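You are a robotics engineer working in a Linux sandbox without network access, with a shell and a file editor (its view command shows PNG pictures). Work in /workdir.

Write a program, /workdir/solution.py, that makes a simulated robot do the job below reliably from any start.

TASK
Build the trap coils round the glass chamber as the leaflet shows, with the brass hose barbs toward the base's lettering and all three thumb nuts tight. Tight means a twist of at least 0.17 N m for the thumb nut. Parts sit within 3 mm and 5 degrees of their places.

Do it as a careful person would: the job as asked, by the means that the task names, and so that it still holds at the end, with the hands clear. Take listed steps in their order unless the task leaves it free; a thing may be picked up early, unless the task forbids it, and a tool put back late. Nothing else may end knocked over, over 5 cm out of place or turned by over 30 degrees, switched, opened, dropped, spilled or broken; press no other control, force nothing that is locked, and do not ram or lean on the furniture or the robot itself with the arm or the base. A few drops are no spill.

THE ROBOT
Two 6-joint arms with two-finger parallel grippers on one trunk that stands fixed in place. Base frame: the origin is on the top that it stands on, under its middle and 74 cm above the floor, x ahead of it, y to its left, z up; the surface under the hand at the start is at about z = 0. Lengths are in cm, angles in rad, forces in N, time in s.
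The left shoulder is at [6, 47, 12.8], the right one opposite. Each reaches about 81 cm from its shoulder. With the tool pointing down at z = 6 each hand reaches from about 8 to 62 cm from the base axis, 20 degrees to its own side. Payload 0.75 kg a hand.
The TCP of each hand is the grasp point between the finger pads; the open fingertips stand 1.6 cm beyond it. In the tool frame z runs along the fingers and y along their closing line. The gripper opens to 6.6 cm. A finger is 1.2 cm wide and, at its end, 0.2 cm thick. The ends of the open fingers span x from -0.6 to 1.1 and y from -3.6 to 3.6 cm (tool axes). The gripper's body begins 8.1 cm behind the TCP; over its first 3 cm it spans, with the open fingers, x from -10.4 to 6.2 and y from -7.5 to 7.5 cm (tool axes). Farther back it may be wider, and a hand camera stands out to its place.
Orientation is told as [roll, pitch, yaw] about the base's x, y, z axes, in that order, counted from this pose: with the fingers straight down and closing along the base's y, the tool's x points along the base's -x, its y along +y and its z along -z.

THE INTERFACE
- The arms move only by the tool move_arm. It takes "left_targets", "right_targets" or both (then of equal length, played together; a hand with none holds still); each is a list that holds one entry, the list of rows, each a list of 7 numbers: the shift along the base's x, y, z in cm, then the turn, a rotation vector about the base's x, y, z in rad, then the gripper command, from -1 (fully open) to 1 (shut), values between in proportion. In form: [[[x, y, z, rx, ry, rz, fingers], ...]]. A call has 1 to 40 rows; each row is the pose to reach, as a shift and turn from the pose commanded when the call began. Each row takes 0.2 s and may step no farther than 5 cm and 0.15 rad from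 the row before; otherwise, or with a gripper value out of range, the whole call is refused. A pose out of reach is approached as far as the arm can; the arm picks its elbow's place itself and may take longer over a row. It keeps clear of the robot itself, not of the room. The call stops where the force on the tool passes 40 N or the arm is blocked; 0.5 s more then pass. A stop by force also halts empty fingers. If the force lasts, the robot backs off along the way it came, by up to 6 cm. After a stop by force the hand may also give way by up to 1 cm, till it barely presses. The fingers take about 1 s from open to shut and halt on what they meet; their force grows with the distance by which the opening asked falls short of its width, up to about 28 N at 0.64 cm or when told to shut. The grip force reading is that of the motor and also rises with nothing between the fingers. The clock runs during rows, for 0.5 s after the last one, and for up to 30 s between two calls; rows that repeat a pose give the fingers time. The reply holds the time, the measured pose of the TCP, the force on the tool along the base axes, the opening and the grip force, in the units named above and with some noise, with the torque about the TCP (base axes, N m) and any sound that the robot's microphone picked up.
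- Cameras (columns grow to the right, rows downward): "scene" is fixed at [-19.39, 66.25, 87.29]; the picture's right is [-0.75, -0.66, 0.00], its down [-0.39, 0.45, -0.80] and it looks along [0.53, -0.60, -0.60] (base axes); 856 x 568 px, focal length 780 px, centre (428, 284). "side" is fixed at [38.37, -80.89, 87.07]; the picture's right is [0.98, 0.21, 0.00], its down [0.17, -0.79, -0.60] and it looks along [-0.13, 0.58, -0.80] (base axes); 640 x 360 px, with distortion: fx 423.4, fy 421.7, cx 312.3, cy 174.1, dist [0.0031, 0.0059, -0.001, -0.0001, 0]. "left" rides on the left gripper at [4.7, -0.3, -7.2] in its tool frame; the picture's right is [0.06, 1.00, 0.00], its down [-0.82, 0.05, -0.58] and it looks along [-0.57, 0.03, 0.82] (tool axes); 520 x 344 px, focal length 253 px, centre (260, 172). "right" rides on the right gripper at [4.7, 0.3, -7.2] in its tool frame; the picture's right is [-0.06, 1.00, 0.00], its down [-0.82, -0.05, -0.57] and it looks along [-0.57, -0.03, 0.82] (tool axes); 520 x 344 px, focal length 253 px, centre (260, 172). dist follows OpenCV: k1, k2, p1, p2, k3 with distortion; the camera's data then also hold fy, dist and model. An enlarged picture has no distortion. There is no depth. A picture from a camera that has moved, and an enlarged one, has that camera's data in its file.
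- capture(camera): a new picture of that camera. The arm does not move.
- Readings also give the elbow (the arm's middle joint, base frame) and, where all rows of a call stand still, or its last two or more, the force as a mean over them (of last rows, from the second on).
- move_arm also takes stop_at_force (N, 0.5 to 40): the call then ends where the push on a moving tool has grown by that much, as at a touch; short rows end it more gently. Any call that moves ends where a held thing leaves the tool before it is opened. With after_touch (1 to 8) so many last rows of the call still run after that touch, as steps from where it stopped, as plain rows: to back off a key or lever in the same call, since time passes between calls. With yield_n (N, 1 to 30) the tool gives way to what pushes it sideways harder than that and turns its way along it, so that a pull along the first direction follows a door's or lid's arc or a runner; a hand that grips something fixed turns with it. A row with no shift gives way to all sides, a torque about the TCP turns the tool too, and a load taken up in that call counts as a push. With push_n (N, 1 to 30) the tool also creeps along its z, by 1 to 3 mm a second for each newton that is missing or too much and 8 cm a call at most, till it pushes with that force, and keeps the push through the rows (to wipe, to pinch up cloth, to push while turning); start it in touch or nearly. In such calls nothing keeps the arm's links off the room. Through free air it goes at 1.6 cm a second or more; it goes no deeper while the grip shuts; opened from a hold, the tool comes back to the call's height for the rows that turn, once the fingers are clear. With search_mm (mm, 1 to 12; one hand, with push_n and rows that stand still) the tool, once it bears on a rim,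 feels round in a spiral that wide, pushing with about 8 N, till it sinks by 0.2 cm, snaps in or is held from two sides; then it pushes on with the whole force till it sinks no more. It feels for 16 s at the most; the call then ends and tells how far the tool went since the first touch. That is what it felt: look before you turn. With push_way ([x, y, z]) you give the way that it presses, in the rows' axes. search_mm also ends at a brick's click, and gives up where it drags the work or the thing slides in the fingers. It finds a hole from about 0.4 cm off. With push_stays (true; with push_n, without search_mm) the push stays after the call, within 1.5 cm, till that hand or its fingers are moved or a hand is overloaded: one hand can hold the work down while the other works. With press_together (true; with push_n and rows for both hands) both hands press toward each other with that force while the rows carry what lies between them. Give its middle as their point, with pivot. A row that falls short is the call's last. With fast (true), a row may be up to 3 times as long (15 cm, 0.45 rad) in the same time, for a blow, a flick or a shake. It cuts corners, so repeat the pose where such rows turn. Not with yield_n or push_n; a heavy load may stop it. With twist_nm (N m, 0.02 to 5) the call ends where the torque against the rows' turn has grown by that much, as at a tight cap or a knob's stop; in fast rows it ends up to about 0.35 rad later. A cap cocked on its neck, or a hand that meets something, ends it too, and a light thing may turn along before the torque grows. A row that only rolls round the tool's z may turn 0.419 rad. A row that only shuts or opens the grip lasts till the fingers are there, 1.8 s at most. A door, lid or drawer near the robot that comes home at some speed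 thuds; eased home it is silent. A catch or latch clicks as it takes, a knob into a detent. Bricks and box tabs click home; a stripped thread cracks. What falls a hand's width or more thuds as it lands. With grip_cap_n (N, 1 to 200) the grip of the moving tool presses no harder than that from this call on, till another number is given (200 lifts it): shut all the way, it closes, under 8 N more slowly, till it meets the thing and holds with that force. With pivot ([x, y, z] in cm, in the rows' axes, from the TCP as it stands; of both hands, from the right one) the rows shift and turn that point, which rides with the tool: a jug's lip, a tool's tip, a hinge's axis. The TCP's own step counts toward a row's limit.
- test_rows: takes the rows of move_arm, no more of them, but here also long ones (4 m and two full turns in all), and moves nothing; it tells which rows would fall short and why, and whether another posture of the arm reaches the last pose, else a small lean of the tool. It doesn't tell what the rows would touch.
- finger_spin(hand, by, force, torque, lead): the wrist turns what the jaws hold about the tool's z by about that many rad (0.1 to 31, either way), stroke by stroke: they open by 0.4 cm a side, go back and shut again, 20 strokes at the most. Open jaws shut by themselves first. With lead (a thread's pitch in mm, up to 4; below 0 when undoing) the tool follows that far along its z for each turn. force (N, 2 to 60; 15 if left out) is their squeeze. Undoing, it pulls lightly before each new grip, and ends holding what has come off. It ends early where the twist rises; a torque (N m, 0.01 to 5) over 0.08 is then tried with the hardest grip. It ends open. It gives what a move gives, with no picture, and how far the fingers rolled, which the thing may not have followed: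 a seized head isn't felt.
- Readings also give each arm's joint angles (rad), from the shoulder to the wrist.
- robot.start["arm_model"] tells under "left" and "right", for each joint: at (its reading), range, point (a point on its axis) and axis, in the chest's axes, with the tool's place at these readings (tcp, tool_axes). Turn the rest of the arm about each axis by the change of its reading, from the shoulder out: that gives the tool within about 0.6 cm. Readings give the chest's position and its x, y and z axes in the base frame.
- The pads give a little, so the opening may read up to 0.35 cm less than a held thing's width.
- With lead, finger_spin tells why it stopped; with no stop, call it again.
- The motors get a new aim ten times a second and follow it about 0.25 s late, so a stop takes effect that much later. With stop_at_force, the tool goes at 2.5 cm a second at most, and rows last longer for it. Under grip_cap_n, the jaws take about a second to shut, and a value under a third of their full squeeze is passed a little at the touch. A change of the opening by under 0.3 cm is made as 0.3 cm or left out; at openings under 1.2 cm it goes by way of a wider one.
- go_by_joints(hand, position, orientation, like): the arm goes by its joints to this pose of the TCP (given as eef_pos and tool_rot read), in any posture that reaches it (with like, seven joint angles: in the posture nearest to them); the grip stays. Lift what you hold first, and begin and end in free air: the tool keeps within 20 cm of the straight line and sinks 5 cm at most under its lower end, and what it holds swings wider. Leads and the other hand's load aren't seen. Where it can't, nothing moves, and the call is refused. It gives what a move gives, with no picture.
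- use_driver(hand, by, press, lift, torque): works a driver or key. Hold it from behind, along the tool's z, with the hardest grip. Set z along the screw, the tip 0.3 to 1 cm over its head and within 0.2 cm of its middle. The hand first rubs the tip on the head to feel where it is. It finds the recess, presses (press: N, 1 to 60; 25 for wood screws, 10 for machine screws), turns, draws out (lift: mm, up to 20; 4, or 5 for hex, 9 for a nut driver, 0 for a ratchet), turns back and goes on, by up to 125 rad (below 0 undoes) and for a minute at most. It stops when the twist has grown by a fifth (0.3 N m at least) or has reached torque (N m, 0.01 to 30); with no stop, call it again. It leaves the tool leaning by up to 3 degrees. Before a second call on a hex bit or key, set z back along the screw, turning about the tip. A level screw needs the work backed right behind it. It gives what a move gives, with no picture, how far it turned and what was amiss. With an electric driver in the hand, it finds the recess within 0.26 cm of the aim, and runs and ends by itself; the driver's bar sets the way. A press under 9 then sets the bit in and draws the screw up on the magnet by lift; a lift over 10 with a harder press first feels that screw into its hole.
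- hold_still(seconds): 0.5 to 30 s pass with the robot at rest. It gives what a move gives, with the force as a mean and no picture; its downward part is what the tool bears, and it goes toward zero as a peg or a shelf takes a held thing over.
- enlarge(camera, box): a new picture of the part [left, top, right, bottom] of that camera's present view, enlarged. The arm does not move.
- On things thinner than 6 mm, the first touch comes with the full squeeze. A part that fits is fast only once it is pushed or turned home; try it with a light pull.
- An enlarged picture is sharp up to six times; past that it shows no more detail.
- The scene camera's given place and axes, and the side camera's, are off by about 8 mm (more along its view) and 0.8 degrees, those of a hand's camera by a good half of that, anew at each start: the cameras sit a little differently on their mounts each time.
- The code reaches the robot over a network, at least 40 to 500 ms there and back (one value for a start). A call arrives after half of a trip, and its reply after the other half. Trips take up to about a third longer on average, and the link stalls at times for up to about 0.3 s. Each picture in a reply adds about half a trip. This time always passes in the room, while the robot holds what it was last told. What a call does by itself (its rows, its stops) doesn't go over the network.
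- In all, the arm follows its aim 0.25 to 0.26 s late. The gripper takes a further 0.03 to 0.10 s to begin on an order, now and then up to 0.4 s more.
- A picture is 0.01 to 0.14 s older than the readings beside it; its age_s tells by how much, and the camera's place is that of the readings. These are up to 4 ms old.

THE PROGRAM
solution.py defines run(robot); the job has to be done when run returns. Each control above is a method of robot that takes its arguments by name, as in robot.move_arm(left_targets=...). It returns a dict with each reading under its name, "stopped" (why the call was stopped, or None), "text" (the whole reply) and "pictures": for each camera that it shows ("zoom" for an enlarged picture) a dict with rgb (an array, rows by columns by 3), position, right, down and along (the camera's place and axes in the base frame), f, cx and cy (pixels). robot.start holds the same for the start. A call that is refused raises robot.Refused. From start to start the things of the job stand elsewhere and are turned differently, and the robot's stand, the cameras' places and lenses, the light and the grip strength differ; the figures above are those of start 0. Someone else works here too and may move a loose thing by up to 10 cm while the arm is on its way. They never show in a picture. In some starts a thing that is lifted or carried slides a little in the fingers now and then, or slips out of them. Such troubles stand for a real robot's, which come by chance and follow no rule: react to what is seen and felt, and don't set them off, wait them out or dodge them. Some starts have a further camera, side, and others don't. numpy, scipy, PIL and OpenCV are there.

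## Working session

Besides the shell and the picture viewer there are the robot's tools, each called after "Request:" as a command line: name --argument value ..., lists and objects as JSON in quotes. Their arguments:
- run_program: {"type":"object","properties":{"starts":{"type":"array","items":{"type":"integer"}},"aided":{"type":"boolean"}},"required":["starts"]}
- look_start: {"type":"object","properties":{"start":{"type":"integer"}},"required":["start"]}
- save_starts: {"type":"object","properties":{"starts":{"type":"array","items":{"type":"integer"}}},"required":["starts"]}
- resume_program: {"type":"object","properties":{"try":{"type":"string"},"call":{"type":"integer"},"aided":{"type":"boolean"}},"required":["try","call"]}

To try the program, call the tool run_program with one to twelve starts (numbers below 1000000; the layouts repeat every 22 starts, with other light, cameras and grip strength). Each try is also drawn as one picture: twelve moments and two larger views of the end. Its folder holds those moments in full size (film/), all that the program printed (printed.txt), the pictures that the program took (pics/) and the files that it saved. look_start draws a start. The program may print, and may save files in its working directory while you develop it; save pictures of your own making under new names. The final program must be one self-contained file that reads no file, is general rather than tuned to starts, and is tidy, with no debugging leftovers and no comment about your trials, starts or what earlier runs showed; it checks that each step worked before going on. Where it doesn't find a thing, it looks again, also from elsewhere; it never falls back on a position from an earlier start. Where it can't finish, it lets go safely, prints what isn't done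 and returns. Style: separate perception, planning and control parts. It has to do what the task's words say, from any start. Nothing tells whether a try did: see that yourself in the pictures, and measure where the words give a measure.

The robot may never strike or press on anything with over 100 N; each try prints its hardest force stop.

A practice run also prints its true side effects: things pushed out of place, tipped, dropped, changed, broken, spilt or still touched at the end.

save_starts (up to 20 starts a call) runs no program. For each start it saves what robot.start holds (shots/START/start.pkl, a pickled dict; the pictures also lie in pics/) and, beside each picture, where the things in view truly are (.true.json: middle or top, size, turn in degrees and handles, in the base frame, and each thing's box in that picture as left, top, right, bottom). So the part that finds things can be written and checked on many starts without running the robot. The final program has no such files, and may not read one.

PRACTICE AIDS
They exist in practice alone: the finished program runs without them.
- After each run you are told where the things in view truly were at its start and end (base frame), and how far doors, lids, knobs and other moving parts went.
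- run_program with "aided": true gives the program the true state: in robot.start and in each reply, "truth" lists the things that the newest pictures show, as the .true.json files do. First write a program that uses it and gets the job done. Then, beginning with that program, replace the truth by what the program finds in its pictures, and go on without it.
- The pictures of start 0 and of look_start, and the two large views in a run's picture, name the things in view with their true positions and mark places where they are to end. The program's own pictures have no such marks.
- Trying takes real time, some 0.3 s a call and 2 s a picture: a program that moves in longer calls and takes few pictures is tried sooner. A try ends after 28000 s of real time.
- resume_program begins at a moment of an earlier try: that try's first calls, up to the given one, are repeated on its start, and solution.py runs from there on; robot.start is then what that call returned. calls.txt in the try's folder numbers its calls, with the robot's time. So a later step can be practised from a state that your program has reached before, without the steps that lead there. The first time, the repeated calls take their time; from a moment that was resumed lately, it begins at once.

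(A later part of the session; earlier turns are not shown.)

```bash
cd /workdir && cat src/f_hand* src/h_task*
```

```text
# ======================================================================================
# CONTROL
# ======================================================================================
class Trouble(Exception):
    """Something did not go as it should; the step may be tried again."""


class Stopped(Trouble):
    """A move ended early: on a force, on a twist, or because the held part was lost."""


class Lag:
    """Learns, with a Kalman filter, by how much the soft joints trail their aim.

    The state holds the error of the commanded pose as the program reckons it (turn in tool axes,
    shift), each joint's friction, four terms for the arm's weight and a slow drift of each joint.
    """

    FRICTION = np.array([4.6, 10.5, 7.6, 3.1, 4.2, 3.8]) * 1e-3
    WEIGHT = np.array([-13.5, -11.8, -10.6, -2.9]) * 1e-3
    SCATTER = spread(0.001, 0.05)

    def __init__(self, arm):
        self.arm = arm
        self.state = np.r_[np.zeros(6), self.FRICTION, self.WEIGHT, np.zeros(6)]
        self.covariance = np.diag(np.r_[np.zeros(6), 0.3 * self.FRICTION, 0.3 * self.WEIGHT, np.zeros(6)] ** 2)
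        self.doubt_command(0.012, 0.4)

    def doubt_command(self, turn, shift):
        self.covariance[:6], self.covariance[:, :6] = 0, 0
        self.covariance[:6, :6] = spread(turn, shift)

    def doubt_load(self):
        self.covariance[16:, 16:] += np.diag(np.array([0, 3, 3, 1, 1, 0]) ** 2 * 1e-6)

    @staticmethod
    def terms(q, way):
        weight = np.zeros((6, 4))
        weight[[1, 1, 2, 4], range(4)] = np.sin([q[1], q[1] + q[2], q[1] + q[2], q[1] + q[2] + q[4]])
        return np.hstack([np.diag(way), weight, np.eye(6)])

    def lead(self, q, way=np.zeros(6)):
        """What to add to the aim so that joints that turn this way (+1, 0, -1) arrive at q."""
        return self.terms(q, way) @ self.state[6:]

    def learn(self, aim, before, after, way):
        """Takes in one move through free air; returns the correction of the commanded pose."""
        self.state[16:] *= 0.93
        self.covariance[16:] *= 0.93
        self.covariance[:, 16:] *= 0.93
        self.covariance[16:, 16:] += np.eye(6) * 0.0007 ** 2
        by_pose = np.linalg.inv(self.arm.slopes(after))
        by_pose[:, :3] = by_pose[:, :3] @ self.arm.tool(after)[:3, :3]
        H = np.hstack([-by_pose, self.terms(after, way)])
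        surprise = aim - after - H @ self.state
        telling = (np.abs(way) == 1) & (((after - before) * way > 7e-4) | (surprise * way > 0))
        if telling.any():
            noise = (by_pose @ self.SCATTER @ by_pose.T + np.eye(6) * 0.002 ** 2)[np.ix_(telling, telling)]
            H, surprise = H[telling], surprise[telling]
            weight = np.linalg.inv(H @ self.covariance @ H.T + noise)
            gain = self.covariance @ H.T @ weight / max(1.0, surprise @ weight @ surprise / 14)
            self.state = self.state + gain @ surprise
            self.covariance = self.covariance - gain @ H @ self.covariance
        correction, self.state[:6] = self.state[:6].copy(), 0
        return correction


class Hand:
    """Moves one arm in the kit's frame and works its gripper and its camera."""

    FULL_OPENING = 6.6

    def __init__(self, robot, side, stand):
        self.robot, self.side = robot, side
        self.nominal = Arm(robot.start, side)
        self.calibration = Calibration(self.nominal, robot.start, stand)
        self.lag, self.fingers = Lag(self.nominal), -1.0
        self.resume(robot.start)

    # ---- readings
    def take(self, reply):
        self.reply = reply
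        self.read = self.nominal.joints(self.nominal.read_pose(reply), strict=False)
        self.width = float(reply[self.side + "_gripper_width"])

    def resume(self, reply):
        """Takes a reply after which the commanded pose is known only roughly."""
        self.take(reply)
        self.command = self.nominal.tool(self.read + self.lag.lead(self.read))
        self.lag.doubt_command(0.012, 0.4)

    @property
    def arm(self):
        return self.nominal.standing(self.calibration.stand)

    @property
    def q(self):
        return self.read + self.calibration.offsets

    @property
    def tool(self):
        return self.arm.tool(self.q)

    def view(self, picture):
        self.read = self.calibration.read_joints(picture)
        view = View(picture)
        view.read, view.fingers = self.read, finger_shape(self.width)
        return self.place_view(view)

    def place_view(self, view):
        """Sets a view's camera, and the fingers before it, where the calibration now has them."""
        view.camera = self.calibration.camera(view.read)
        view.blockers = [(view.fingers, self.arm.tool(view.read + self.calibration.offsets), 0.1)]
        return view

    def look(self):
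        return self.view(self.robot.capture(camera=self.side)["pictures"][self.side])

    def look_closer(self, whole, points, most=5.0):
        """An enlarged view that just holds these points."""
        box = framing(whole, points, most)
        return self.view(self.robot.enlarge(camera=self.side, box=box)["pictures"]["zoom"])

    # ---- moves
    def send(self, poses, row_turn=0.14, **options):
        """Commands these poses of the tool (in the robot's frame), in as many calls as that takes."""
        poses = within_row_limits(self.command, poses, row_turn)
        for first in range(0, len(poses), 40):
            rows = [[float(v) for v in np.r_[T[:3, 3] - self.command[:3, 3],
                                             log_rot(T[:3, :3] @ self.command[:3, :3].T), self.fingers]]
                    for T in poses[first:first + 40]]
            self.take(self.robot.move_arm(**{self.side + "_targets": [rows]}, **options))
            self.command = poses[first + len(rows) - 1]
            if self.reply["stopped"]:
                self.command = self.nominal.tool(self.read)
                self.lag.doubt_command(0.01, 0.4)
                raise Stopped(self.reply["stopped"])

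    def drive(self, reads, ways, free):
        """Takes the joints through these readings against their friction, then lets them rest."""
        before = self.read
        aims = [read + self.lag.lead(read, way) for read, way in zip(reads, ways)]
        self.send([self.nominal.tool(aim) for aim in aims + [aims[-1], reads[-1] + self.lag.lead(reads[-1])]])
        if free:
            correction = self.lag.learn(aims[-1], before, self.read, ways[-1])
            self.command = shifted(self.command @ pose(exp_rot(correction[:3])), correction[3:])

    def follow(self, path, speed=14.0, free=True):
        """Runs along joint waypoints, easing in and out; speed is in cm/s."""
        path = np.array([self.q] + list(path))
        tools = [self.arm.tool(q) for q in path]
        steps = [difference(a, b) for a, b in zip(tools, tools[1:])]
        rows = np.cumsum([0] + [max(np.linalg.norm(s[3:]) / (0.2 * speed), np.linalg.norm(s[:3]) / 0.12, 1e-6)
                                for s in steps])
        ramp = [0.12, 0.3, 0.6] if rows[-1] > 2.1 else [0.3] if rows[-1] > 0.7 else []
        marks = np.cumsum(ramp + [1.0] * max(int(np.ceil(rows[-1] - 2 * sum(ramp))), 1) + ramp[::-1])
        qs = np.array([np.interp(marks * rows[-1] / marks[-1], rows, column) for column in path.T]).T
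        ways = [np.zeros(6)]
        for move in np.diff(np.vstack([self.q, qs]), axis=0):
            ways.append(np.clip(ways[-1] + move / 0.003, -1, 1))
        self.drive(qs - self.calibration.offsets, [np.trunc(way) for way in ways[1:]], free)

    def straight(self, T, speed=8.0, free=True):
        self.follow([self.arm.joints(step, strict=False) for step in between(self.tool, T, 8)], speed, free)

    def miss(self, T, focus, tolerance):
        """The tool's turn and the focus point's shift still to go to T, in units of the tolerance."""
        now = self.tool
        return np.r_[log_rot(T[:3, :3] @ now[:3, :3].T), apply(T, focus) - apply(now, focus)] / tolerance

    def nudge(self, T, focus, tolerance, free=True):
        """One small step toward T, made with as few joints as will do."""
        slopes = self.arm.slopes(self.q)
        slopes[3:] += np.cross(slopes[:3].T, self.tool[:3, :3] @ focus).T
        step = fewest_joints(slopes / tolerance[:, None], self.miss(T, focus, tolerance))
        if np.abs(step).max() > 0.06:
            return self.straight(T, 4.0, free)
        count = int(np.ceil(np.abs(step).max() / 0.008))
        self.drive([self.read + step * (k + 1) / count for k in range(count)], [np.sign(step)] * count, free)

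    def settle(self, T, focus, tolerance, tries=14):
        """Nudges the tool till it is at T; focus is the point that matters, in the tool's frame."""
        for attempt in range(tries + 1):
            miss = self.miss(T, focus, tolerance)
            if max(np.hypot(*miss[:2]), abs(miss[2]), np.hypot(*miss[3:5]), abs(miss[5])) < 1 + attempt / 20:
                return True
            if attempt < tries:
                self.nudge(T, focus, tolerance)
        return False

    def roll(self, angle, step=0.34, **options):
        """Turns the wrist alone; positive is clockwise as seen from behind the tool."""
        count = int(np.ceil(abs(angle) / step)) or 1
        turns = [self.command @ upright(0, 0, 0, angle * (k + 1) / count) for k in range(count)]
        self.send(turns + turns[-1:] * 2, row_turn=0.35, **options)

    @property
    def twist(self):
        """The torque against a clockwise roll, the wrist's own friction included."""
        return -float(np.array(self.reply[self.side + "_moment"]) @ self.nominal.tool(self.read)[:3, 2])

    def open_to(self, width):
        self.fingers = float(np.clip(1 - 2 * width / self.FULL_OPENING, -1, 1))
        self.send([self.command] * 3)
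        self.lag.doubt_load()

    def shut(self, force):
        self.fingers = 1.0
        self.send([self.command] * 6, grip_cap_n=force)
        self.lag.doubt_load()


def limits(tilt, yaw, aside, height):
    """A tolerance for settling: degrees of tilt and of yaw, cm sideways and in height."""
    return np.array([tilt * DEG, tilt * DEG, yaw * DEG, aside, aside, height])


def within_row_limits(start, poses, row_turn):
    rows = []
    for T in poses:
        step = difference(start, T)
        rows += between(start, T, int(max(np.linalg.norm(step[:3]) / row_turn, np.linalg.norm(step[3:]) / 4.5)) + 1)
        start = T
    return rows


def fewest_joints(slopes, error):
    """A joint step that removes the error, moving as few joints as it can: each adds scatter."""
    best, lowest = None, np.inf
    scatter = np.sum((slopes * 0.0012) ** 2, axis=0) + 0.03
    for chosen in itertools.product((False, True), repeat=6):
        chosen = np.array(chosen)
        if chosen.any():
            step = np.zeros(6)
            step[chosen] = np.linalg.lstsq(slopes[:, chosen], error, rcond=1e-3)[0]
            cost = np.sum((slopes @ step - error) ** 2) + 0.4 * scatter[chosen].sum()
            if cost < lowest:
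                best, lowest = step, cost
    return best


def framing(view, points, most):
    """A box of the view's own proportions round these points, enlarged by most at the most."""
    pixels = np.clip(view.project(points) + 0.5, 0, view.size)
    low, high = pixels.min(axis=0), pixels.max(axis=0)
    half = view.size / 2 * np.clip(np.max((high - low) / view.size), 1 / most, 1)
    middle = np.clip((low + high) / 2, half, view.size - half)
    return [float(v) for v in np.r_[middle - half, middle + half]]


# ======================================================================================
# THE TASK
# ======================================================================================
def locate_robot(robot):
    """The pose of the robot's frame in the frame of the kit's base."""
    for picture in pictures_of_the_table(robot):
        base = find_base(View(picture))
        if base is not None:
            return inverse(base)
    raise Trouble("the kit's base is nowhere to be seen")


def pictures_of_the_table(robot):
    """The fixed cameras' pictures and then, only if they are asked for, the hands' from all round."""
    for camera in ("scene", "side"):
        if camera in robot.start["pictures"]:
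            yield robot.start["pictures"][camera]
    for side in ("right", "left"):
        worker = Worker(robot, side, np.eye(4))
        first = worker.hand.q
        for q in list(worker.planner.sweep()):
            worker.travel(q)
            picture = robot.capture(camera=side)["pictures"][side]
            worker.travel(first)
            yield picture


class Build:
    """Works through the leaflet. The arm nearer to the base builds; the other hands it far parts."""

    TRIES = 7
    AWKWARD = 3.0                           # a plan that costs more is worth a change of grip or of hands

    def __init__(self, robot, steps):
        stand = locate_robot(robot)
        workers = [Worker(robot, side, stand) for side in ("right", "left")]
        self.main, self.helper = sorted(workers, key=lambda worker: np.linalg.norm(worker.planner.shoulder))
        self.steps, self.placed, self.loose, self.room = steps, [], [], None

    # ---- knowing the table
    def get_to_know(self, worker):
        """Looks round from above, then calibrates the arm from as near the base as is safe."""
        worker.look_round()
        worker.calibrate(2)
        self.map_table(find_parts=worker is self.main)
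        worker.calibrate(7)
        self.map_table(find_parts=worker is self.main)

    def map_table(self, find_parts):
        if find_parts:
            self.loose = Survey(self.main.placed_views()).parts()
        survey = Survey(self.main.placed_views() + self.helper.placed_views())
        self.room = self.main.room = self.helper.room = Room(survey, self.loose, self.placed)

    def candidates(self, kind):
        """The loose parts of a kind, as many of them as are still wanted."""
        wanted = sum(seat.kind is kind for seat in self.steps) - sum(part.kind is kind for part in self.placed)
        return [part for part in self.loose if part.kind is kind][:wanted]

    # ---- one step of the leaflet
    def plan_for(self, seat):
        plans = (self.main.planner.to_seat(part, seat) for part in self.candidates(seat.kind))
        return min(filter(None, plans), key=lambda plan: plan.cost, default=None)

    def relay(self, kind, to_beat):
        """Sets a part down where it is easier to take, if that can be done for less than to_beat."""
        parts, workers = self.candidates(kind), [self.main]
        if any(self.helper.planner.distance_to(part) < self.main.planner.distance_to(part) for part in parts):
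            workers.append(self.helper)
            if not self.helper.hand.calibration.sights:
                self.main.park()
                self.get_to_know(self.helper)
                self.helper.park()
        options = [(worker.planner.transfer(part, worker.planner.roomy_spots(kind, self.main.planner, part), 3.0), worker)
                   for worker in workers for part in parts]
        plan, worker = min((option for option in options if option[0]), key=lambda option: option[0].cost, default=(None, None))
        if plan is None or plan.cost > to_beat:
            return
        if worker is self.helper:
            self.main.park()
        worker.take(plan)
        worker.set_down(plan.end)
        if worker is self.helper:
            self.helper.park()

    def fill(self, seat):
        if not self.candidates(seat.kind):
            raise Trouble(f"no {seat.kind.name} is to be seen on the table")
        plan = self.plan_for(seat)
        if plan is None or plan.cost > self.AWKWARD:
            self.relay(seat.kind, plan.cost - 1.0 if plan else np.inf)
            plan = self.plan_for(seat)
        if plan is None:
            raise Trouble(f"there is no free way to take a {seat.kind.name}")
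        self.main.take(plan)
        self.main.stack(seat, plan.end)

    def recover(self, seat, attempt):
        """Frees the hands and looks at everything afresh; tells whether the seat is filled after all."""
        for worker in (self.helper, self.main):
            worker.back_off(self.main.planner)
        if self.main.finds_filled(seat):
            return True
        self.main.look_round(twist=(0, 8, -8)[attempt % 3] * DEG)
        self.map_table(find_parts=True)
        return False

    def do_step(self, seat):
        troubled = False
        for attempt in range(self.TRIES):
            try:
                if not (troubled and self.recover(seat, attempt - 1)):
                    self.fill(seat)
                return
            except Trouble as trouble:
                print(f"{seat.name}: {trouble}")
                troubled = True
        raise Trouble(f"the {seat.name} could not be placed")

    def insist(self, action, seat):
        """Does something to a nut on its rod, beginning again from above after a trouble."""
        for _ in range(3):
            try:
                return action(seat)
            except Trouble as trouble:
                print(f"{seat.name}: {trouble}")
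                self.main.back_off(self.main.planner)
        raise Trouble(f"{seat.name} could not be turned home")

    def carry_out(self, still_to_do):
        self.get_to_know(self.main)
        for seat in self.steps:
            self.do_step(seat)
            if seat.kind is NUT:
                self.insist(self.main.run_down, seat)
            self.placed.append(Part(seat.kind, seat.T))
            still_to_do.remove(f"place the {seat.name}")
        for seat in self.steps:
            if seat.kind is NUT:
                nut = self.placed.pop(-3)
                twist = self.insist(self.main.tighten, seat)
                self.placed.append(nut)
                print(f"{seat.name}: twist {twist:.2f} N m")
                if twist >= TIGHT:
                    still_to_do.remove(f"tighten {seat.name}")

    def clear_hands(self):
        for worker in (self.helper, self.main):
            for _ in range(3):
                try:
                    worker.back_off(self.main.planner)
                    break
                except Trouble as trouble:
                    print(f"clearing the {worker.hand.side} hand: {trouble}")


def run(robot):
    steps = leaflet_steps()
    still_to_do = ([f"place the {seat.name}" for seat in steps]
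                   + [f"tighten {seat.name}" for seat in steps if seat.kind is NUT])
    build = None
    try:
        build = Build(robot, steps)
        build.carry_out(still_to_do)
    except (Trouble, robot.Refused) as trouble:
        print(f"Stopping: {trouble}")
    if build:
        build.clear_hands()
    print("Not done: " + "; ".join(still_to_do) if still_to_do else "The stack is built and its three nuts are tight.")
```

```bash
cd /workdir && cat src/b2_shapes* src/b_edges*; cat dev/trace.py dev/rv.py dev/held.py
```

```text
# The kit's measures. Each part's frame has its origin in the middle of its underside; on the base
# and the rings x points to a rod or an ear, and the lettering and the hose barbs lie toward -x.
BASE_HALF, BASE_TOP, SOCKET_TOP = 7.0, 1.0, 1.97
ROD_RADIUS, ROD_TOP = 0.29, 11.87
RODS = np.array([5.2 * heading(k * 120 * DEG) for k in range(3)])
RING_INNER, RING_OUTER, EAR_RADIUS, BARB_ASIDE = 2.2, 4.1, 0.85, 0.9
BARBS, BESIDE_BARBS = (np.array([(x, y, 0.55) for x in (-4.6, -4.9, -5.2, -5.5) for y in ys])
                       for ys in ((-BARB_ASIDE, BARB_ASIDE), (-2.0, 0.0, 2.0)))


def base_shape():
    shape, a = Shape(), BASE_HALF - 0.02
    corners = [(a, a), (-a, a), (-a, -a), (a, -a)]
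    for here, there in zip(corners, corners[1:] + corners[:1]):
        shape.line((*here, BASE_TOP), (*there, BASE_TOP), 30)
        shape.circle(*np.sign(here) * 6.1, BASE_TOP + 0.05, 0.43, 8, 0.3)
    shape.box((-a, -a, 0), (a, a, BASE_TOP))
    for x, y, _ in RODS:
        shape.barrel((x, y, BASE_TOP), (x, y, ROD_TOP - 0.2), ROD_RADIUS - 0.01, 20)
        shape.circle(x, y, ROD_TOP, 0.2, 8)
        shape.tube(x, y, BASE_TOP, ROD_TOP - 0.12, 0, ROD_RADIUS - 0.01)
    for radius in (1.29, 1.7):
        shape.circle(0, 0, SOCKET_TOP, radius, 24, 0.7)
    shape.tube(0, 0, BASE_TOP, SOCKET_TOP, 1.29, 1.7)
    return shape


def ring_shape(height, barbs):
    shape = Shape()
    for z, weight in ((height, 1.0), (0.0, 0.5)):
        shape.circle(0, 0, z, RING_INNER, 36, weight)
        for k, (x, y, _) in enumerate(RODS):
            ear = k * 120 * DEG
            shape.circle(0, 0, z, RING_OUTER, 20, weight, (ear + 0.11, ear + 120 * DEG - 0.11))
            shape.circle(x, y, z, EAR_RADIUS, 16, weight, (ear - 2.5, ear + 2.5))
    shape.tube(0, 0, 0, height, RING_INNER, RING_OUTER)
    for k, (x, y, _) in enumerate(RODS):
        shape.circle(x, y, height - 0.12, 0.34, 10)
        shape.barrel((x, y, 0), (x, y, height), EAR_RADIUS, 4, 0.6)
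        shape.tube(x, y, 0, height, 0.46, EAR_RADIUS)
        shape.tube(x, y, 0, height - 0.12, 0.34, EAR_RADIUS)
        shape.box((4.0, -0.4, 0), (4.6, 0.4, height), k * 120 * DEG)
    for y in (-BARB_ASIDE, BARB_ASIDE) if barbs else ():
        shape.barrel((-4.7, y, 0.5), (-5.8, y, 0.5), 0.28, 4, 0.5)
        shape.box((-5.9, y - 0.25, 0.25), (-4.0, y + 0.25, 0.75))
    return shape


def spacer_shape():
    shape = Shape()
    shape.circle(0, 0, 3.6, 0.7, 24)
    shape.circle(0, 0, 3.48, 0.34, 16)
    shape.circle(0, 0, 0, 0.7, 24)
    shape.barrel((0, 0, 0), (0, 0, 3.6), 0.7, 18)
    shape.tube(0, 0, 0, 3.6, 0.46, 0.7)
    shape.tube(0, 0, 0, 3.48, 0.34, 0.7)
    return shape


def nut_shape():
    shape = Shape(knurl=0.32)
    shape.circle(0, 0, 1.3, 1.208, 48)
    shape.circle(0, 0, 0.4, 1.208, 48, 0.7)
    shape.circle(0, 0, 1.3, 0.325, 20)
    shape.barrel((0, 0, 0.4), (0, 0, 1.3), 1.24, 5)
    shape.tube(0, 0, 0.4, 1.3, 0.325, 1.208)
    return shape


def glass_shape():
    shape = Shape()
    shape.circle(0, 0, 7.0, 0.8, 20)
    shape.circle(0, 0, 6.8, 1.0, 20)
    shape.barrel((0, 0, 1.2), (0, 0, 6.8), 1.0, 20, 0.7)
    shape.circle(0, 0, 1.2, 1.0, 24)
    shape.circle(0, 0, 1.2, 1.245, 24)
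    shape.circle(0, 0, 0, 1.245, 24)
    shape.barrel((0, 0, 0), (0, 0, 1.2), 1.245, 6)
    shape.tube(0, 0, 0, 1.2, 0, 1.245)
    shape.tube(0, 0, 1.2, 6.8, 0, 1.0)
    return shape


def finger_shape(opening):
    """Both fingers, in the tool's frame."""
    shape = Shape()
    wedge = [(-0.25, 0.85, 0.2, 1.6), (-1.0, 2.0, 2.45, -4.0)]          # x from, x to, thickness, z
    carriage = [(-1.0, 2.0, 4.0, -3.9), (-1.6, 2.2, 4.0, -8.0)]
    for side, sections in itertools.product((-1, 1), (wedge, carriage)):
        shape.hull([(x, side * (opening / 2 + y), z) for x0, x1, thick, z in sections
                    for x in (x0, x1) for y in (0, thick)])
    return shape


class Kind:
    """A sort of part. Its symmetry tells in how many turns about its axis it looks the same."""

    def __init__(self, name, shape, height, radius, symmetry):
        self.name, self.shape, self.height, self.radius = name, shape, height, radius
        self.ring = symmetry <= 3
        self.turns = [upright(0, 0, 0, 2 * np.pi * k / symmetry) for k in range(symmetry)]


BASE = base_shape()
PLATE = Kind("cooling plate", ring_shape(1.0, barbs=True), 1.0, 6.05, 1)
COIL = Kind("coil", ring_shape(1.8, barbs=False), 1.8, 6.05, 3)
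GLASS = Kind("glass chamber", glass_shape(), 7.0, 1.25, 24)
SPACER = Kind("spacer", spacer_shape(), 3.6, 0.7, 24)
NUT = Kind("thumb nut", nut_shape(), 1.3, 1.25, 24)
LEAST_SUPPORT = 0.5                         # share of a shape's edges that have to be seen to trust a fit


# ======================================================================================
# PERCEPTION: shapes, pictures and fitting the one to the other
# ======================================================================================
class Shape:
    """A rigid thing: the edges that a camera can see on it and the solids that hide them."""

    def __init__(self, knurl=0.0):
        self.knurl = knurl                    # the pitch of the teeth along its edges, if it has any
        self.points, self.tangents, self.weights = np.zeros((0, 3)), np.zeros((0, 3)), np.zeros(0)
        self.barrels, self.tubes, self.hulls = [], [], []

    def add_edge(self, points, tangents, weight):
        self.points = np.vstack([self.points, points])
        self.tangents = np.vstack([self.tangents, tangents])
        self.weights = np.r_[self.weights, np.full(len(points), weight)]

    def circle(self, x, y, z, radius, count, weight=1.0, span=(0, 2 * np.pi)):
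        a = span[0] + (np.arange(count) + 0.5) / count * (span[1] - span[0])
        c, s, o = np.cos(a), np.sin(a), np.zeros(count)
        self.add_edge(np.c_[x + radius * c, y + radius * s, o + z], np.c_[-s, c, o], weight)

    def line(self, a, b, count, weight=1.0):
        a, b = np.asarray(a, float), np.asarray(b, float)
        share = (np.arange(count)[:, None] + 0.5) / count
        self.add_edge(a + share * (b - a), np.tile(unit(b - a), (count, 1)), weight)

    def barrel(self, a, b, radius, count, weight=1.0):
        """A round side from a to b, whose outline depends on where it is seen from."""
        self.barrels.append((np.asarray(a, float), np.asarray(b, float), radius, count, weight))

    def tube(self, x, y, low, high, inner, outer):
        self.tubes.append((x, y, low, high, inner, outer))

    def box(self, low, high, turn=0.0):
        normals = np.vstack([np.eye(3), -np.eye(3)]) @ rot_z(turn).T
        self.hulls.append((normals, np.r_[high, -np.asarray(low, float)]))

    def hull(self, points):
        planes = np.unique(ConvexHull(points).equations.round(6), axis=0)
        self.hulls.append((planes[:, :3], -planes[:, 3]))

    def edges(self, eye):
        """Points, tangents and weights of all edges as seen from eye, hidden or not."""
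        points, tangents, weights = [self.points], [self.tangents], [self.weights]
        for a, b, radius, count, weight in self.barrels:
            axis = unit(b - a)
            toward = eye - a - axis * ((eye - a) @ axis)
            cos = min(radius / max(np.linalg.norm(toward), 1e-6), 1.0)
            toward = unit(toward)
            aside = np.cross(axis, toward) * np.sqrt(1 - cos * cos)
            spine = a + (np.arange(count)[:, None] + 0.5) / count * (b - a)
            for side in (-1, 1):
                points.append(spine + radius * (cos * toward + side * aside))
                tangents.append(np.tile(axis, (count, 1)))
                weights.append(np.full(count, weight))
        return np.vstack(points), np.vstack(tangents), np.concatenate(weights)

    def hides(self, points, eye, grow=-0.03):
        """Which points lie in or behind this thing's solids, these grown by so much."""
        ray = eye - points
        ray = np.where(np.abs(ray) < 1e-9, 1e-9, ray)
        hidden = np.zeros(len(points), bool)
        flat = ray[:, 0] ** 2 + ray[:, 1] ** 2
        for x, y, low, high, inner, outer in self.tubes:
            ta, tb = (low - grow - points[:, 2]) / ray[:, 2], (high + grow - points[:, 2]) / ray[:, 2]
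            t0, t1 = np.maximum(np.minimum(ta, tb), 0), np.minimum(np.maximum(ta, tb), 1)
            dx, dy = points[:, 0] - x, points[:, 1] - y
            nearest = np.clip(-(dx * ray[:, 0] + dy * ray[:, 1]) / flat, t0, t1)
            r0, r1, least = (np.hypot(dx + t * ray[:, 0], dy + t * ray[:, 1]) for t in (t0, t1, nearest))
            hidden |= (t0 < t1) & (least < outer + grow) & (np.maximum(r0, r1) > inner - grow)
        for normals, offsets in self.hulls:
            rate = ray @ normals.T
            rate = np.where(np.abs(rate) < 1e-9, 1e-9, rate)
            t = (offsets + grow - points @ normals.T) / rate
            enter = np.max(np.where(rate < 0, t, 0), axis=1)
            leave = np.min(np.where(rate > 0, t, 1), axis=1)
            hidden |= np.maximum(enter, 0) < np.minimum(leave, 1)
        return hidden

    def distance(self, points):
        """About how far the points are from this thing's solids; less than 0 within them."""
        least = np.full(len(points), np.inf)
        for x, y, low, high, inner, outer in self.tubes:
            radius = np.hypot(points[:, 0] - x, points[:, 1] - y)
            aside = np.maximum(radius - outer, inner - radius if inner else -outer)
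            above = np.maximum(points[:, 2] - high, low - points[:, 2])
            least = np.minimum(least, np.where(np.minimum(aside, above) > 0, np.hypot(aside, above), np.maximum(aside, above)))
        for normals, offsets in self.hulls:
            least = np.minimum(least, np.max(points @ normals.T - offsets, axis=1))
        return least


class View:
    """A picture together with its camera's pose (x right, y down, z along the view)."""

    def __init__(self, picture, camera=None):
        self.rgb = np.ascontiguousarray(picture["rgb"][..., :3])
        self.f = float(picture["f"])
        self.centre = np.array([picture["cx"], picture["cy"]], float) - 0.5
        self.size = np.array(self.rgb.shape[1::-1])
        self.camera = self.camera_of(picture) if camera is None else camera
        self.blockers = []                    # (shape, pose, allowance) of what may stand in the way
        self.tone = cv2.GaussianBlur(16 * np.sqrt(self.rgb.astype(np.float32) + 8), (0, 0), 0.8)
        steps = np.linalg.norm(self.tone[::3, 2:] - self.tone[::3, :-2], axis=2) / 2
        self.grain = max(float(np.percentile(steps, 40)), 0.35)

    @staticmethod
    def camera_of(picture):
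        axes = np.array([picture[k] for k in ("right", "down", "along")], float).T
        return pose(Rotation.from_matrix(axes).as_matrix(), picture["position"])

    def project(self, points):
        local = apply(inverse(self.camera), points)
        return self.centre + self.f * local[..., :2] / np.maximum(local[..., 2:], 1e-3)

    def rays(self, pixels):
        flat = (np.asarray(pixels, float) - self.centre) / self.f
        return np.concatenate([flat, np.ones_like(flat[..., :1])], -1) @ self.camera[:3, :3].T

    def on_level(self, pixels, height):
        """Where the pixels' rays meet the level plane at this height."""
        eye, rays = self.camera[:3, 3], self.rays(pixels)
        return eye + rays * ((height - eye[2]) / np.minimum(rays[..., 2:], -1e-3))

    def contains(self, pixels, margin=2):
        return np.all((pixels >= margin) & (pixels <= self.size - 1 - margin), axis=-1)

    def sample(self, image, pixels):
        grid = np.asarray(pixels, np.float32).reshape(len(pixels), -1, 2)
        values = cv2.remap(image, grid, None, cv2.INTER_LINEAR, borderMode=cv2.BORDER_REPLICATE)
        return values.reshape(pixels.shape[:-1] + image.shape[2:])

    def edges_near(self, pixels, normals, reach, length):
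        """Offsets and strengths (0 to 1) of the picture's edges along each normal, evened over a length."""
        steps = np.arange(-np.ceil(reach) - 2, np.ceil(reach) + 2.5)
        line = pixels[:, None] + steps[None, :, None] * normals[:, None]
        along, count = np.c_[-normals[:, 1], normals[:, 0]][:, None], int(length / 1.5) + 1
        beside = ((np.arange(count) + 0.5) / count - 0.5) * length
        profiles = [self.sample(self.tone, line + k * along) for k in beside]
        profile = np.mean(profiles, axis=0)
        slope = np.linalg.norm(profile[:, 2:] - profile[:, :-2], axis=2) / 2
        askew = np.linalg.norm(profiles[-1] - profiles[0], axis=2)[:, 2:-2] / np.ptp(beside)
        a, b, c = slope[:, :-2], slope[:, 1:-1], slope[:, 2:]
        peak = (b > a) & (b >= c) & (b > 2.2 * self.grain) & (askew < 0.45 * b + self.grain)
        peak &= self.contains(line[:, 2:-2])
        offsets = steps[2:-2] + 0.5 * (a - c) / np.minimum(a - 2 * b + c, -1e-6)
        strength = np.where(peak, b * b / (b * b + (5 * self.grain) ** 2), 0)
        strength *= (b / np.maximum(slope.max(axis=1, keepdims=True), 1e-6)) ** 0.25
        best = np.argsort(-strength, axis=1)[:, :4]
        return np.take_along_axis(offsets, best, 1), np.take_along_axis(strength, best, 1)


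class Outline:
    """The edges of a shape that one view should show when the shape is at pose T."""

    def __init__(self, shape, T, view, blockers=()):
        self.view, self.knurl = view, shape.knurl
        eye = view.camera[:3, 3]
        own_eye = apply(inverse(T), eye)
        points, tangents, weights = shape.edges(own_eye)
        placed = apply(T, points)
        pixels = view.project(placed)
        keep = view.contains(pixels, 3) & ((placed - eye) @ view.camera[:3, 2] > 1.0)
        keep[keep] = ~shape.hides(points[keep], own_eye)
        for other, place, grow in [*view.blockers, *blockers]:
            back = inverse(place)
            keep[keep] = ~other.hides(apply(back, placed[keep]), apply(back, eye), grow)
        self.index = np.flatnonzero(keep)
        self.points, self.weights, self.pixels = points[keep], weights[keep], pixels[keep]
        along = unit(view.project(apply(T, self.points + 0.01 * tangents[keep])) - self.pixels)
        self.normals = np.c_[-along[:, 1], along[:, 0]]
        self.scale = view.f / max(np.linalg.norm(own_eye - points.mean(axis=0)), 1.0)    # px per cm

    def search(self, reach):
        self.reach = reach
        self.offsets, self.strengths = self.view.edges_near(self.pixels, self.normals, reach, max(self.knurl * self.scale, 3.9))

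    def linearise(self, T):
        """How far each point has moved along its normal, and the slope of that by a step of T."""
        M = inverse(self.view.camera) @ T
        local = apply(M, self.points)
        depth = np.maximum(local[:, 2:], 1e-3)
        flat = local[:, :2] / depth
        moved = np.sum((self.view.centre + self.view.f * flat - self.pixels) * self.normals, axis=1)
        by_point = np.c_[self.normals, -np.sum(flat * self.normals, axis=1)] * (self.view.f / depth)
        by_shift = by_point @ M[:3, :3]
        return moved, np.c_[np.cross(self.points, by_shift), by_shift]

    def match(self, moved, width):
        """Residual and weight of the likeliest picture edge for each point."""
        gaps = self.offsets - moved[:, None]
        likely = self.strengths / (1 + (gaps / width) ** 2) ** 2
        rows, best = np.arange(len(gaps)), np.argmax(likely, axis=1)
        return gaps[rows, best], likely[rows, best] * self.weights


class Fit:
    """A fitted pose, its covariance, and the share of expected edges that were found."""

    def __init__(self, T, covariance, support, count):
        self.T, self.covariance, self.support, self.count = T, covariance, support, count
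        self.spread = np.sqrt(np.diag(covariance))


def spread(turn, shift):
    """Covariance of a pose from the standard deviations of its turn and its shift."""
    return np.diag(np.r_[np.broadcast_to(turn, 3), np.broadcast_to(shift, 3)] ** 2)


def fit_shape(shape, views, start, prior, reach, blockers=(), mean=None):
    """Moves the shape from start, by about reach (cm) at most, till its edges lie on the views'."""
    mean = start if mean is None else mean
    T, stiffness = start, np.linalg.inv(prior)
    information, outlines = stiffness, []
    for stage in (reach, reach / 2.2, reach / 5, 0.0):
        outlines = [o for o in (Outline(shape, T, v, blockers) for v in views) if len(o.points)]
        for outline in outlines:
            outline.search(min(max(stage * outline.scale, 3.0), 60.0))
        for narrowing in (0.7, 0.5, 0.35, 0.25, 0.25):
            information, pull = stiffness.copy(), -stiffness @ difference(mean, T)
            for outline in outlines:
                moved, slope = outline.linearise(T)
                width = narrowing * outline.reach
                gaps, weights = outline.match(moved, width)
                weighted = slope * (weights / (0.6 + 0.5 * width) ** 2)[:, None]
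                information += weighted.T @ slope
                pull += weighted.T @ gaps
            T = nudged(T, np.linalg.solve(information, pull))
    found = expected = 0.0
    for outline in outlines:
        gaps = np.abs(outline.offsets - outline.linearise(T)[0][:, None])
        close = gaps < max(1.0, min(0.03 * outline.scale, 2.5))
        found += outline.weights @ np.any(close & (outline.strengths > 0.15), axis=1)
        expected += outline.weights.sum()
    return Fit(T, np.linalg.inv(information), found / max(expected, 1e-6), expected)


def slide_shape(shape, view, T, reach, blockers=(), keep=3):
    """Poses at which the shape's outline, slid over the picture by up to reach (cm), fits best."""
    outline = Outline(shape, T, view, blockers)
    if len(outline.points) < 8:
        return []
    shrink = min(1.0, 22 / (reach * outline.scale), 40 / outline.scale) if reach < 1.5 else min(1.0, 45 / (reach * outline.scale))
    tone = cv2.resize(view.tone, None, fx=shrink, fy=shrink, interpolation=cv2.INTER_AREA)
    gx, gy = (cv2.Sobel(tone, cv2.CV_32F, *order, scale=1 / 8) for order in ((1, 0), (0, 1)))
    xx, xy, yy = ((a * b).sum(axis=2) for a, b in ((gx, gx), (gx, gy), (gy, gy)))
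    norm = xx + yy + (5 * view.grain) ** 2
    field = cv2.GaussianBlur(np.dstack([(xx - yy) / norm, 2 * xy / norm, 0.3 * (xx + yy) / norm]), (0, 0), 0.7)
    span = int(np.ceil(reach * outline.scale * shrink))
    field = cv2.copyMakeBorder(field, span + 1, span + 1, span + 1, span + 1, cv2.BORDER_CONSTANT)
    score = np.zeros((2 * span + 1, 2 * span + 1), np.float32)
    corners = np.round((outline.pixels + 0.5) * shrink - 0.5).astype(int) + 1
    for (u, v), (nx, ny), weight in zip(corners, outline.normals, outline.weights):
        window = field[v:v + 2 * span + 1, u:u + 2 * span + 1]
        score += window @ np.float32([nx * nx - ny * ny, 2 * nx * ny, 1]) * weight
    score /= outline.weights.sum()
    peaks = np.argwhere(score >= cv2.dilate(score, np.ones((5, 5), np.uint8)))
    peaks = sorted(peaks, key=lambda p: -score[p[0], p[1]])[:keep]
    middle = apply(T, outline.points.mean(axis=0))
    depth = (middle - view.camera[:3, 3]) @ view.camera[:3, 2]
    axes = view.camera[:3, :2] * (depth / view.f / shrink)
    return [(float(score[v, u]), shifted(T, axes @ np.array([u - span, v - span]))) for v, u in peaks]


# development wrappers: logging and overlays
out=open('out.txt','w'); _t0=time.time(); _H=[None]
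def P(*a): print(f"[{_H[0].reply.get('clock',0):.0f}]" if _H[0] else '',*a,file=out,flush=True)
_print=print
def print(*a,**k):
    if not k: P('PRINT',*a)
    _print(*a,**k)
_N=[0]
def _save(kind,views,f,tag):
    _N[0]+=1; v=views[-1]; cv2.imwrite(f'd{_N[0]:03d}_{tag}.jpg',draw(v,[(kind.shape,f.T)])); return f'd{_N[0]}'
def _wrap(o,n,fn):
    g=o if isinstance(o,dict) else None; old=g[n] if g else getattr(o,n)
    def new(*a,**k): return fn(old,*a,**k)
    if g: g[n]=new
    else: setattr(o,n,new)
G_=globals()
def _held(old,kind,views,T,reach):
    f=old(kind,views,T,reach); d=difference(T,f.T); P('  held',f'{f.support:.2f}',int(f.count),d[:3]/DEG,d[3:],'at',f.T[:3,3],f'tilt {tilt_of(f.T)/DEG:.1f} w',_H[0].width,_save(kind,views,f,'held')); return f
_wrap(G_,'fit_held',_held)
def _st(old,kind,views,T,lifts):
    f=old(kind,views,T,lifts); P('  stacked',f'{f.support:.2f}',int(f.count),f.T[:3,3]-T[:3,3],f'z {f.T[2,3]:.2f} tilt {tilt_of(f.T)/DEG:.1f}',_save(kind,views,f,'stk')); return f
_wrap(G_,'fit_stacked',_st)
_last=[None]
def _fs(old,kind,views,start,reach):
    f=old(kind,views,start,reach); _last[0]=(views,f); return f
_wrap(G_,'fit_standing',_fs)
def _loc(old,self,kind,T,reach):
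    try: return old(self,kind,T,reach)
    finally:
        views,f=_last[0]; P('  locate',f'{f.support:.2f}',int(f.count),f.T[:3,3],'moved',f.T[:2,3]-T[:2,3],f'{wrap(yaw_of(f.T)-yaw_of(T))/DEG:.1f}',_save(kind,views,f,'loc'))
_wrap(Worker,'locate',_loc)
def _sb(old,views,doubt):
    f=old(views,doubt); d=difference(np.eye(4),f.T); P('  sight',f'{f.support:.2f}',int(f.count),d[:3]/DEG,d[3:],'tip',apply(f.T,ROD_TOP*UP)-ROD_TOP*UP); return f
_wrap(G_,'sight_base',_sb)
_nn=[0]
def _nudge(old,self,T,focus,tol,free=True):
    _nn[0]+=1; r=old(self,T,focus,tol,free)
    if not free: m=self.miss(T,focus,np.ones(6)); P('  push miss',m[:3]/DEG,m[3:],'F',self.reply[self.side+'_contact_force'])
    return r
_wrap(Hand,'nudge',_nudge)
def _str(old,self,T,speed=8.,free=True):
    r=old(self,T,speed,free)
    if not free: m=self.miss(T,np.zeros(3),np.ones(6)); P('  slide miss',m[:3]/DEG,m[3:],'F',self.reply[self.side+'_contact_force'])
    return r
_wrap(Hand,'straight',_str)
def _settle(old,self,T,focus,tol,tries=14):
    _nn[0]=0; r=old(self,T,focus,tol,tries); m=self.miss(T,focus,np.ones(6))
    if not r or _nn[0]>5: P('  settle',r,_nn[0],m[:3]/DEG,m[3:])
    return r
_wrap(Hand,'settle',_settle)
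def _take(old,self,reply): old(self,reply); _H[0]=self
_wrap(Hand,'take',_take)
def _wt(old,self,plan):
    T=plan.start@plan.grip.T; P('TAKE',self.hand.side,plan.part.kind.name,plan.start[:2,3],f'cost {plan.cost:.2f} lean {np.arcsin(plan.grip.T[2,0])/DEG:.0f}','part in tool',inverse(plan.grip.T)[:3,3],'q',(self.hand.arm.joints(T)/DEG).round(),'end',plan.end[:3,3]); return old(self,plan)
_wrap(Worker,'take',_wt)
def _tr(old,self,q):
    old(self,q); d=difference(self.hand.arm.tool(q),self.hand.tool)
    if np.linalg.norm(d[3:])>.7: P('  travel short',d[:3]/DEG,d[3:],self.hand.reply['text'][:150].replace('\n',' '))
_wrap(Worker,'travel',_tr)
def _mt(old,self,find_parts):
    old(self,find_parts); P('MAP',*[f'{p.kind.name[:3]}{p.support:.2f}{p.T[:2,3].round()}' for p in self.loose])
    pickle.dump(dict(values=[w.hand.calibration.values for w in(self.main,self.helper)],stand=self.main.hand.calibration.given_stand,field=self.room.field.astype(np.float16),lag=(self.main.hand.lag.state,self.main.hand.lag.covariance)),open('state.pkl','wb'))
_wrap(Build,'map_table',_mt)
_tw=[]
def _tl(old,self): r=old(self); _tw.append(r); return r
_wrap(Worker,'turn_a_little',_tl)
def _op(old,self,w):
    if _tw: P('  twists',np.array(_tw),'w',self.width,'grip',self.reply[self.side+'_finger_force']); _tw.clear()
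    return old(self,w)
_wrap(Hand,'open_to',_op)
def _send(old,self,*a,**k):
    try: return old(self,*a,**k)
    except Stopped as e: P('  STOP',str(e)[:90],self.tool[:3,3],self.reply[self.side+'_contact_force']); raise
_wrap(Hand,'send',_send)
for _n in('run_down','tighten','set_down','back_off','look_round','enter'):
    _wrap(Worker,_n,lambda old,self,*a,_n=_n,**k:(P(_n.upper(),self.hand.side),old(self,*a,**k))[1])
# ---- checkpoints
class Counted:
    def __init__(s,robot,n=0,start=None): s._r=robot; s.n=n; s.start=start or robot.start; s.Refused=robot.Refused
    def __getattr__(s,k):
        f=getattr(s._r,k)
        def g(*a,**kw):
            s.n+=1; return f(*a,**kw)
        return g
_ROB=[None]
class _Pk(pickle.Pickler):
    def persistent_id(s,o):
        if o is _ROB[0]: return 'robot'
        if isinstance(o,View): return 'view'
        if isinstance(o,(Kind,type,Shape)):
            for k,v in G_.items():
                if v is o: return 'g:'+k
        if isinstance(o,dict) and 'text' in o and 'clock' in o: return 'reply'
        if isinstance(o,np.ndarray) and o.size>90000 and o.dtype==float: return ('h',o.astype(np.float16))
class _Un(pickle.Unpickler):
    def persistent_load(s,p):
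        if isinstance(p,tuple): return p[1].astype(float)
        return _ROB[0] if p=='robot' else None if p=='view' else _ROB[0]._r.start if p=='reply' else G_[p[2:]]
import gzip
_B=[None]
def checkpoint(label):
    with gzip.open(f'ck_{_ROB[0].n}.pkl','wb',1) as f: _Pk(f).dump((_B[0],{k:v for k,v in _ROB[0].start.items() if k!='pictures'}))
    P('CK',_ROB[0].n,label)
def restore(robot,run,n):
    _ROB[0]=Counted(robot,n)
    b,st=_Un(gzip.open(f'/workdir/runs/{run}/ck_{n}.pkl')).load(); _ROB[0].start=st; _B[0]=b; _H[0]=b.main.hand
    for w in (b.main,b.helper): w.views=[]
    return b
_wrap(Build,'do_step',lambda old,self,seat:(_B.__setitem__(0,self),checkpoint(seat.name),old(self,seat))[2])
_wrap(Worker,'tighten',lambda old,self,*a:(checkpoint('tighten') if _B[0] else 0,old(self,*a))[1])
_run=run
def run(robot):
    _ROB[0]=Counted(robot)
    try: _run(_ROB[0])
    finally: P('END calls',_ROB[0].n,'cpu',round(time.process_time()))
# replay helpers: views of an earlier run from its pictures
exec(open('/workdir/dev/geo.py').read())
import json,os,re
def pic(f):
    d=json.load(open(f[:-4]+'.json')); d['rgb']=cv2.imread(f)[...,::-1]; return d
class Run:
    def __init__(s,name,side='right'):
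        s.dir=f'/workdir/runs/{name}'; s.n=int(name.split('start')[1]); S=pickle.load(open(s.dir+'/state.pkl','rb'))
        s.start=S['start'] if 'start' in S else pickle.load(open(f'/workdir/shots/{s.n}/start.pkl','rb'))
        s.arm=Arm(s.start,side); s.cal=Calibration(s.arm,s.start,S['stand']); s.cal.values=S['values'][side=='left']
        s.files=sorted(glob.glob(s.dir+'/pics/*.png'),key=lambda f:int(os.path.basename(f).split('_')[0]))
        s.files=[f for f in s.files if not os.path.basename(f).startswith('000')]
        s.no=[int(l.split()[0]) for l in open(s.dir+'/calls.txt') if 'capture' in l or 'enlarge' in l]
        s.time={int(l.split()[0]):float(l.split()[1]) for l in open(s.dir+'/calls.txt') if l.split()[0].isdigit()}; s.time[0]=0
        s.log=open(s.dir+'/out.txt').read().split('\n')
    def view(s,f,width=6.6):
        p=pic(f); v=View(p); v.read=s.cal.read_joints(p); v.camera=s.cal.camera(v.read); v.tool=s.cal.stand@s.arm.tool(v.read+s.cal.offsets)
        v.blockers=[(finger_shape(width),v.tool,.1)]; v.file=f; return v
    def between(s,t0,t1,kind='right',width=6.6): return [s.view(f,width) for f,n in zip(s.files,s.no) if n and t0<=s.time[n]<=t1 and f.endswith(kind+'.png')]
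    def pair(s,t,width):
        k=[i for i,(f,n) in enumerate(zip(s.files,s.no)) if f.endswith('zoom.png') and s.time[n]>=t-.5][0]
        return [s.view(s.files[k-1],width),s.view(s.files[k],width)]
    def survey(s):
        t=[float(l[1:].split(']')[0]) for l in s.log if ' MAP' in l][1]; return s.between(0,t+.6)
exec(open('/workdir/dev/rv.py').read())
from multiprocessing import Pool
KN={k.name:k for k in(PLATE,COIL,GLASS,SPACER,NUT)}
only=sys.argv[1].split(',')
def one(name):
    r=Run(name); res=[]; kind=None
    for l in r.log:
        m=re.search(r'TAKE (\w+) (.*?) \[.*lean (\S+) part in tool \[(.*?)\]',l)
        if m:
            kind=KN[m[2]] if m[1]=='right' and m[2][:4] in only else None; held=pose((rot_y(0)@DOWNWARD).T,[float(x) for x in m[4].split()]); first=True
            if kind: held[:3,:3]=min((rot_y(sg*float(m[3])*DEG)@DOWNWARD for sg in(1,-1)),key=lambda R:abs(R[2,0]-np.sin(float(m[3])*DEG))).T
        m=re.search(r'^\[(\d+)\]\s+held (\S+) (\d+) \[(.*?)\] \[(.*?)\] at \[(.*?)\] tilt (\S+) w (\S+) d(\d+)',l)
        if m and kind:
            vs=r.pair(int(m[1]),float(m[8])); tool=vs[0].tool; T=tool@held
            for v in vs: v.blockers+=[(BASE,np.eye(4),-.03)]
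            if first and kind.ring: T=best_fit(kind.shape,vs[:1],[T@upright(0,0,0,a*DEG) for a in range(0,360 if kind is PLATE else 120,5)],spread(.05,.2),(.4,)).T
            t0=time.process_time(); f=fit_held(kind,vs,T,tool); d=difference(T,f.T); held=inverse(tool)@f.T
            res.append((name[4:],kind.name[:4],int(m[9]),float(m[2]),f.support,first,d,f.T[:3,3]-np.array([float(x) for x in m[6].split()]),tilt_of(f.T)/DEG,float(m[7]),time.process_time()-t0)); first=False
            if f.support<.8: cv2.imwrite(f'/tmp/h_{name[4:]}_{m[9]}.jpg',draw(vs[1],[(kind.shape,f.T)]))
    return res
R=sum(Pool(2).map(one,[d.split('/')[-1] for p in sys.argv[2:] for d in sorted(glob.glob(f'/workdir/runs/{p}_*'))]),[])
for x in R:
    if x[4]<.66 or abs(x[4]-x[3])>.15 or np.abs(x[6][3:]).max()>(.3 if x[5] else .13): print(*x[:3],f'{x[3]:.2f}->{x[4]:.2f}','F' if x[5] else ' ',x[6][:3]/DEG,x[6][3:],'vs old',x[7],f'tilt {x[9]}->{x[8]:.1f}')
for k in only:
    A=np.array([[x[3],x[4],x[10]] for x in R if x[1]==k]); print(k,len(A),A.mean(0),A.min(0))
```

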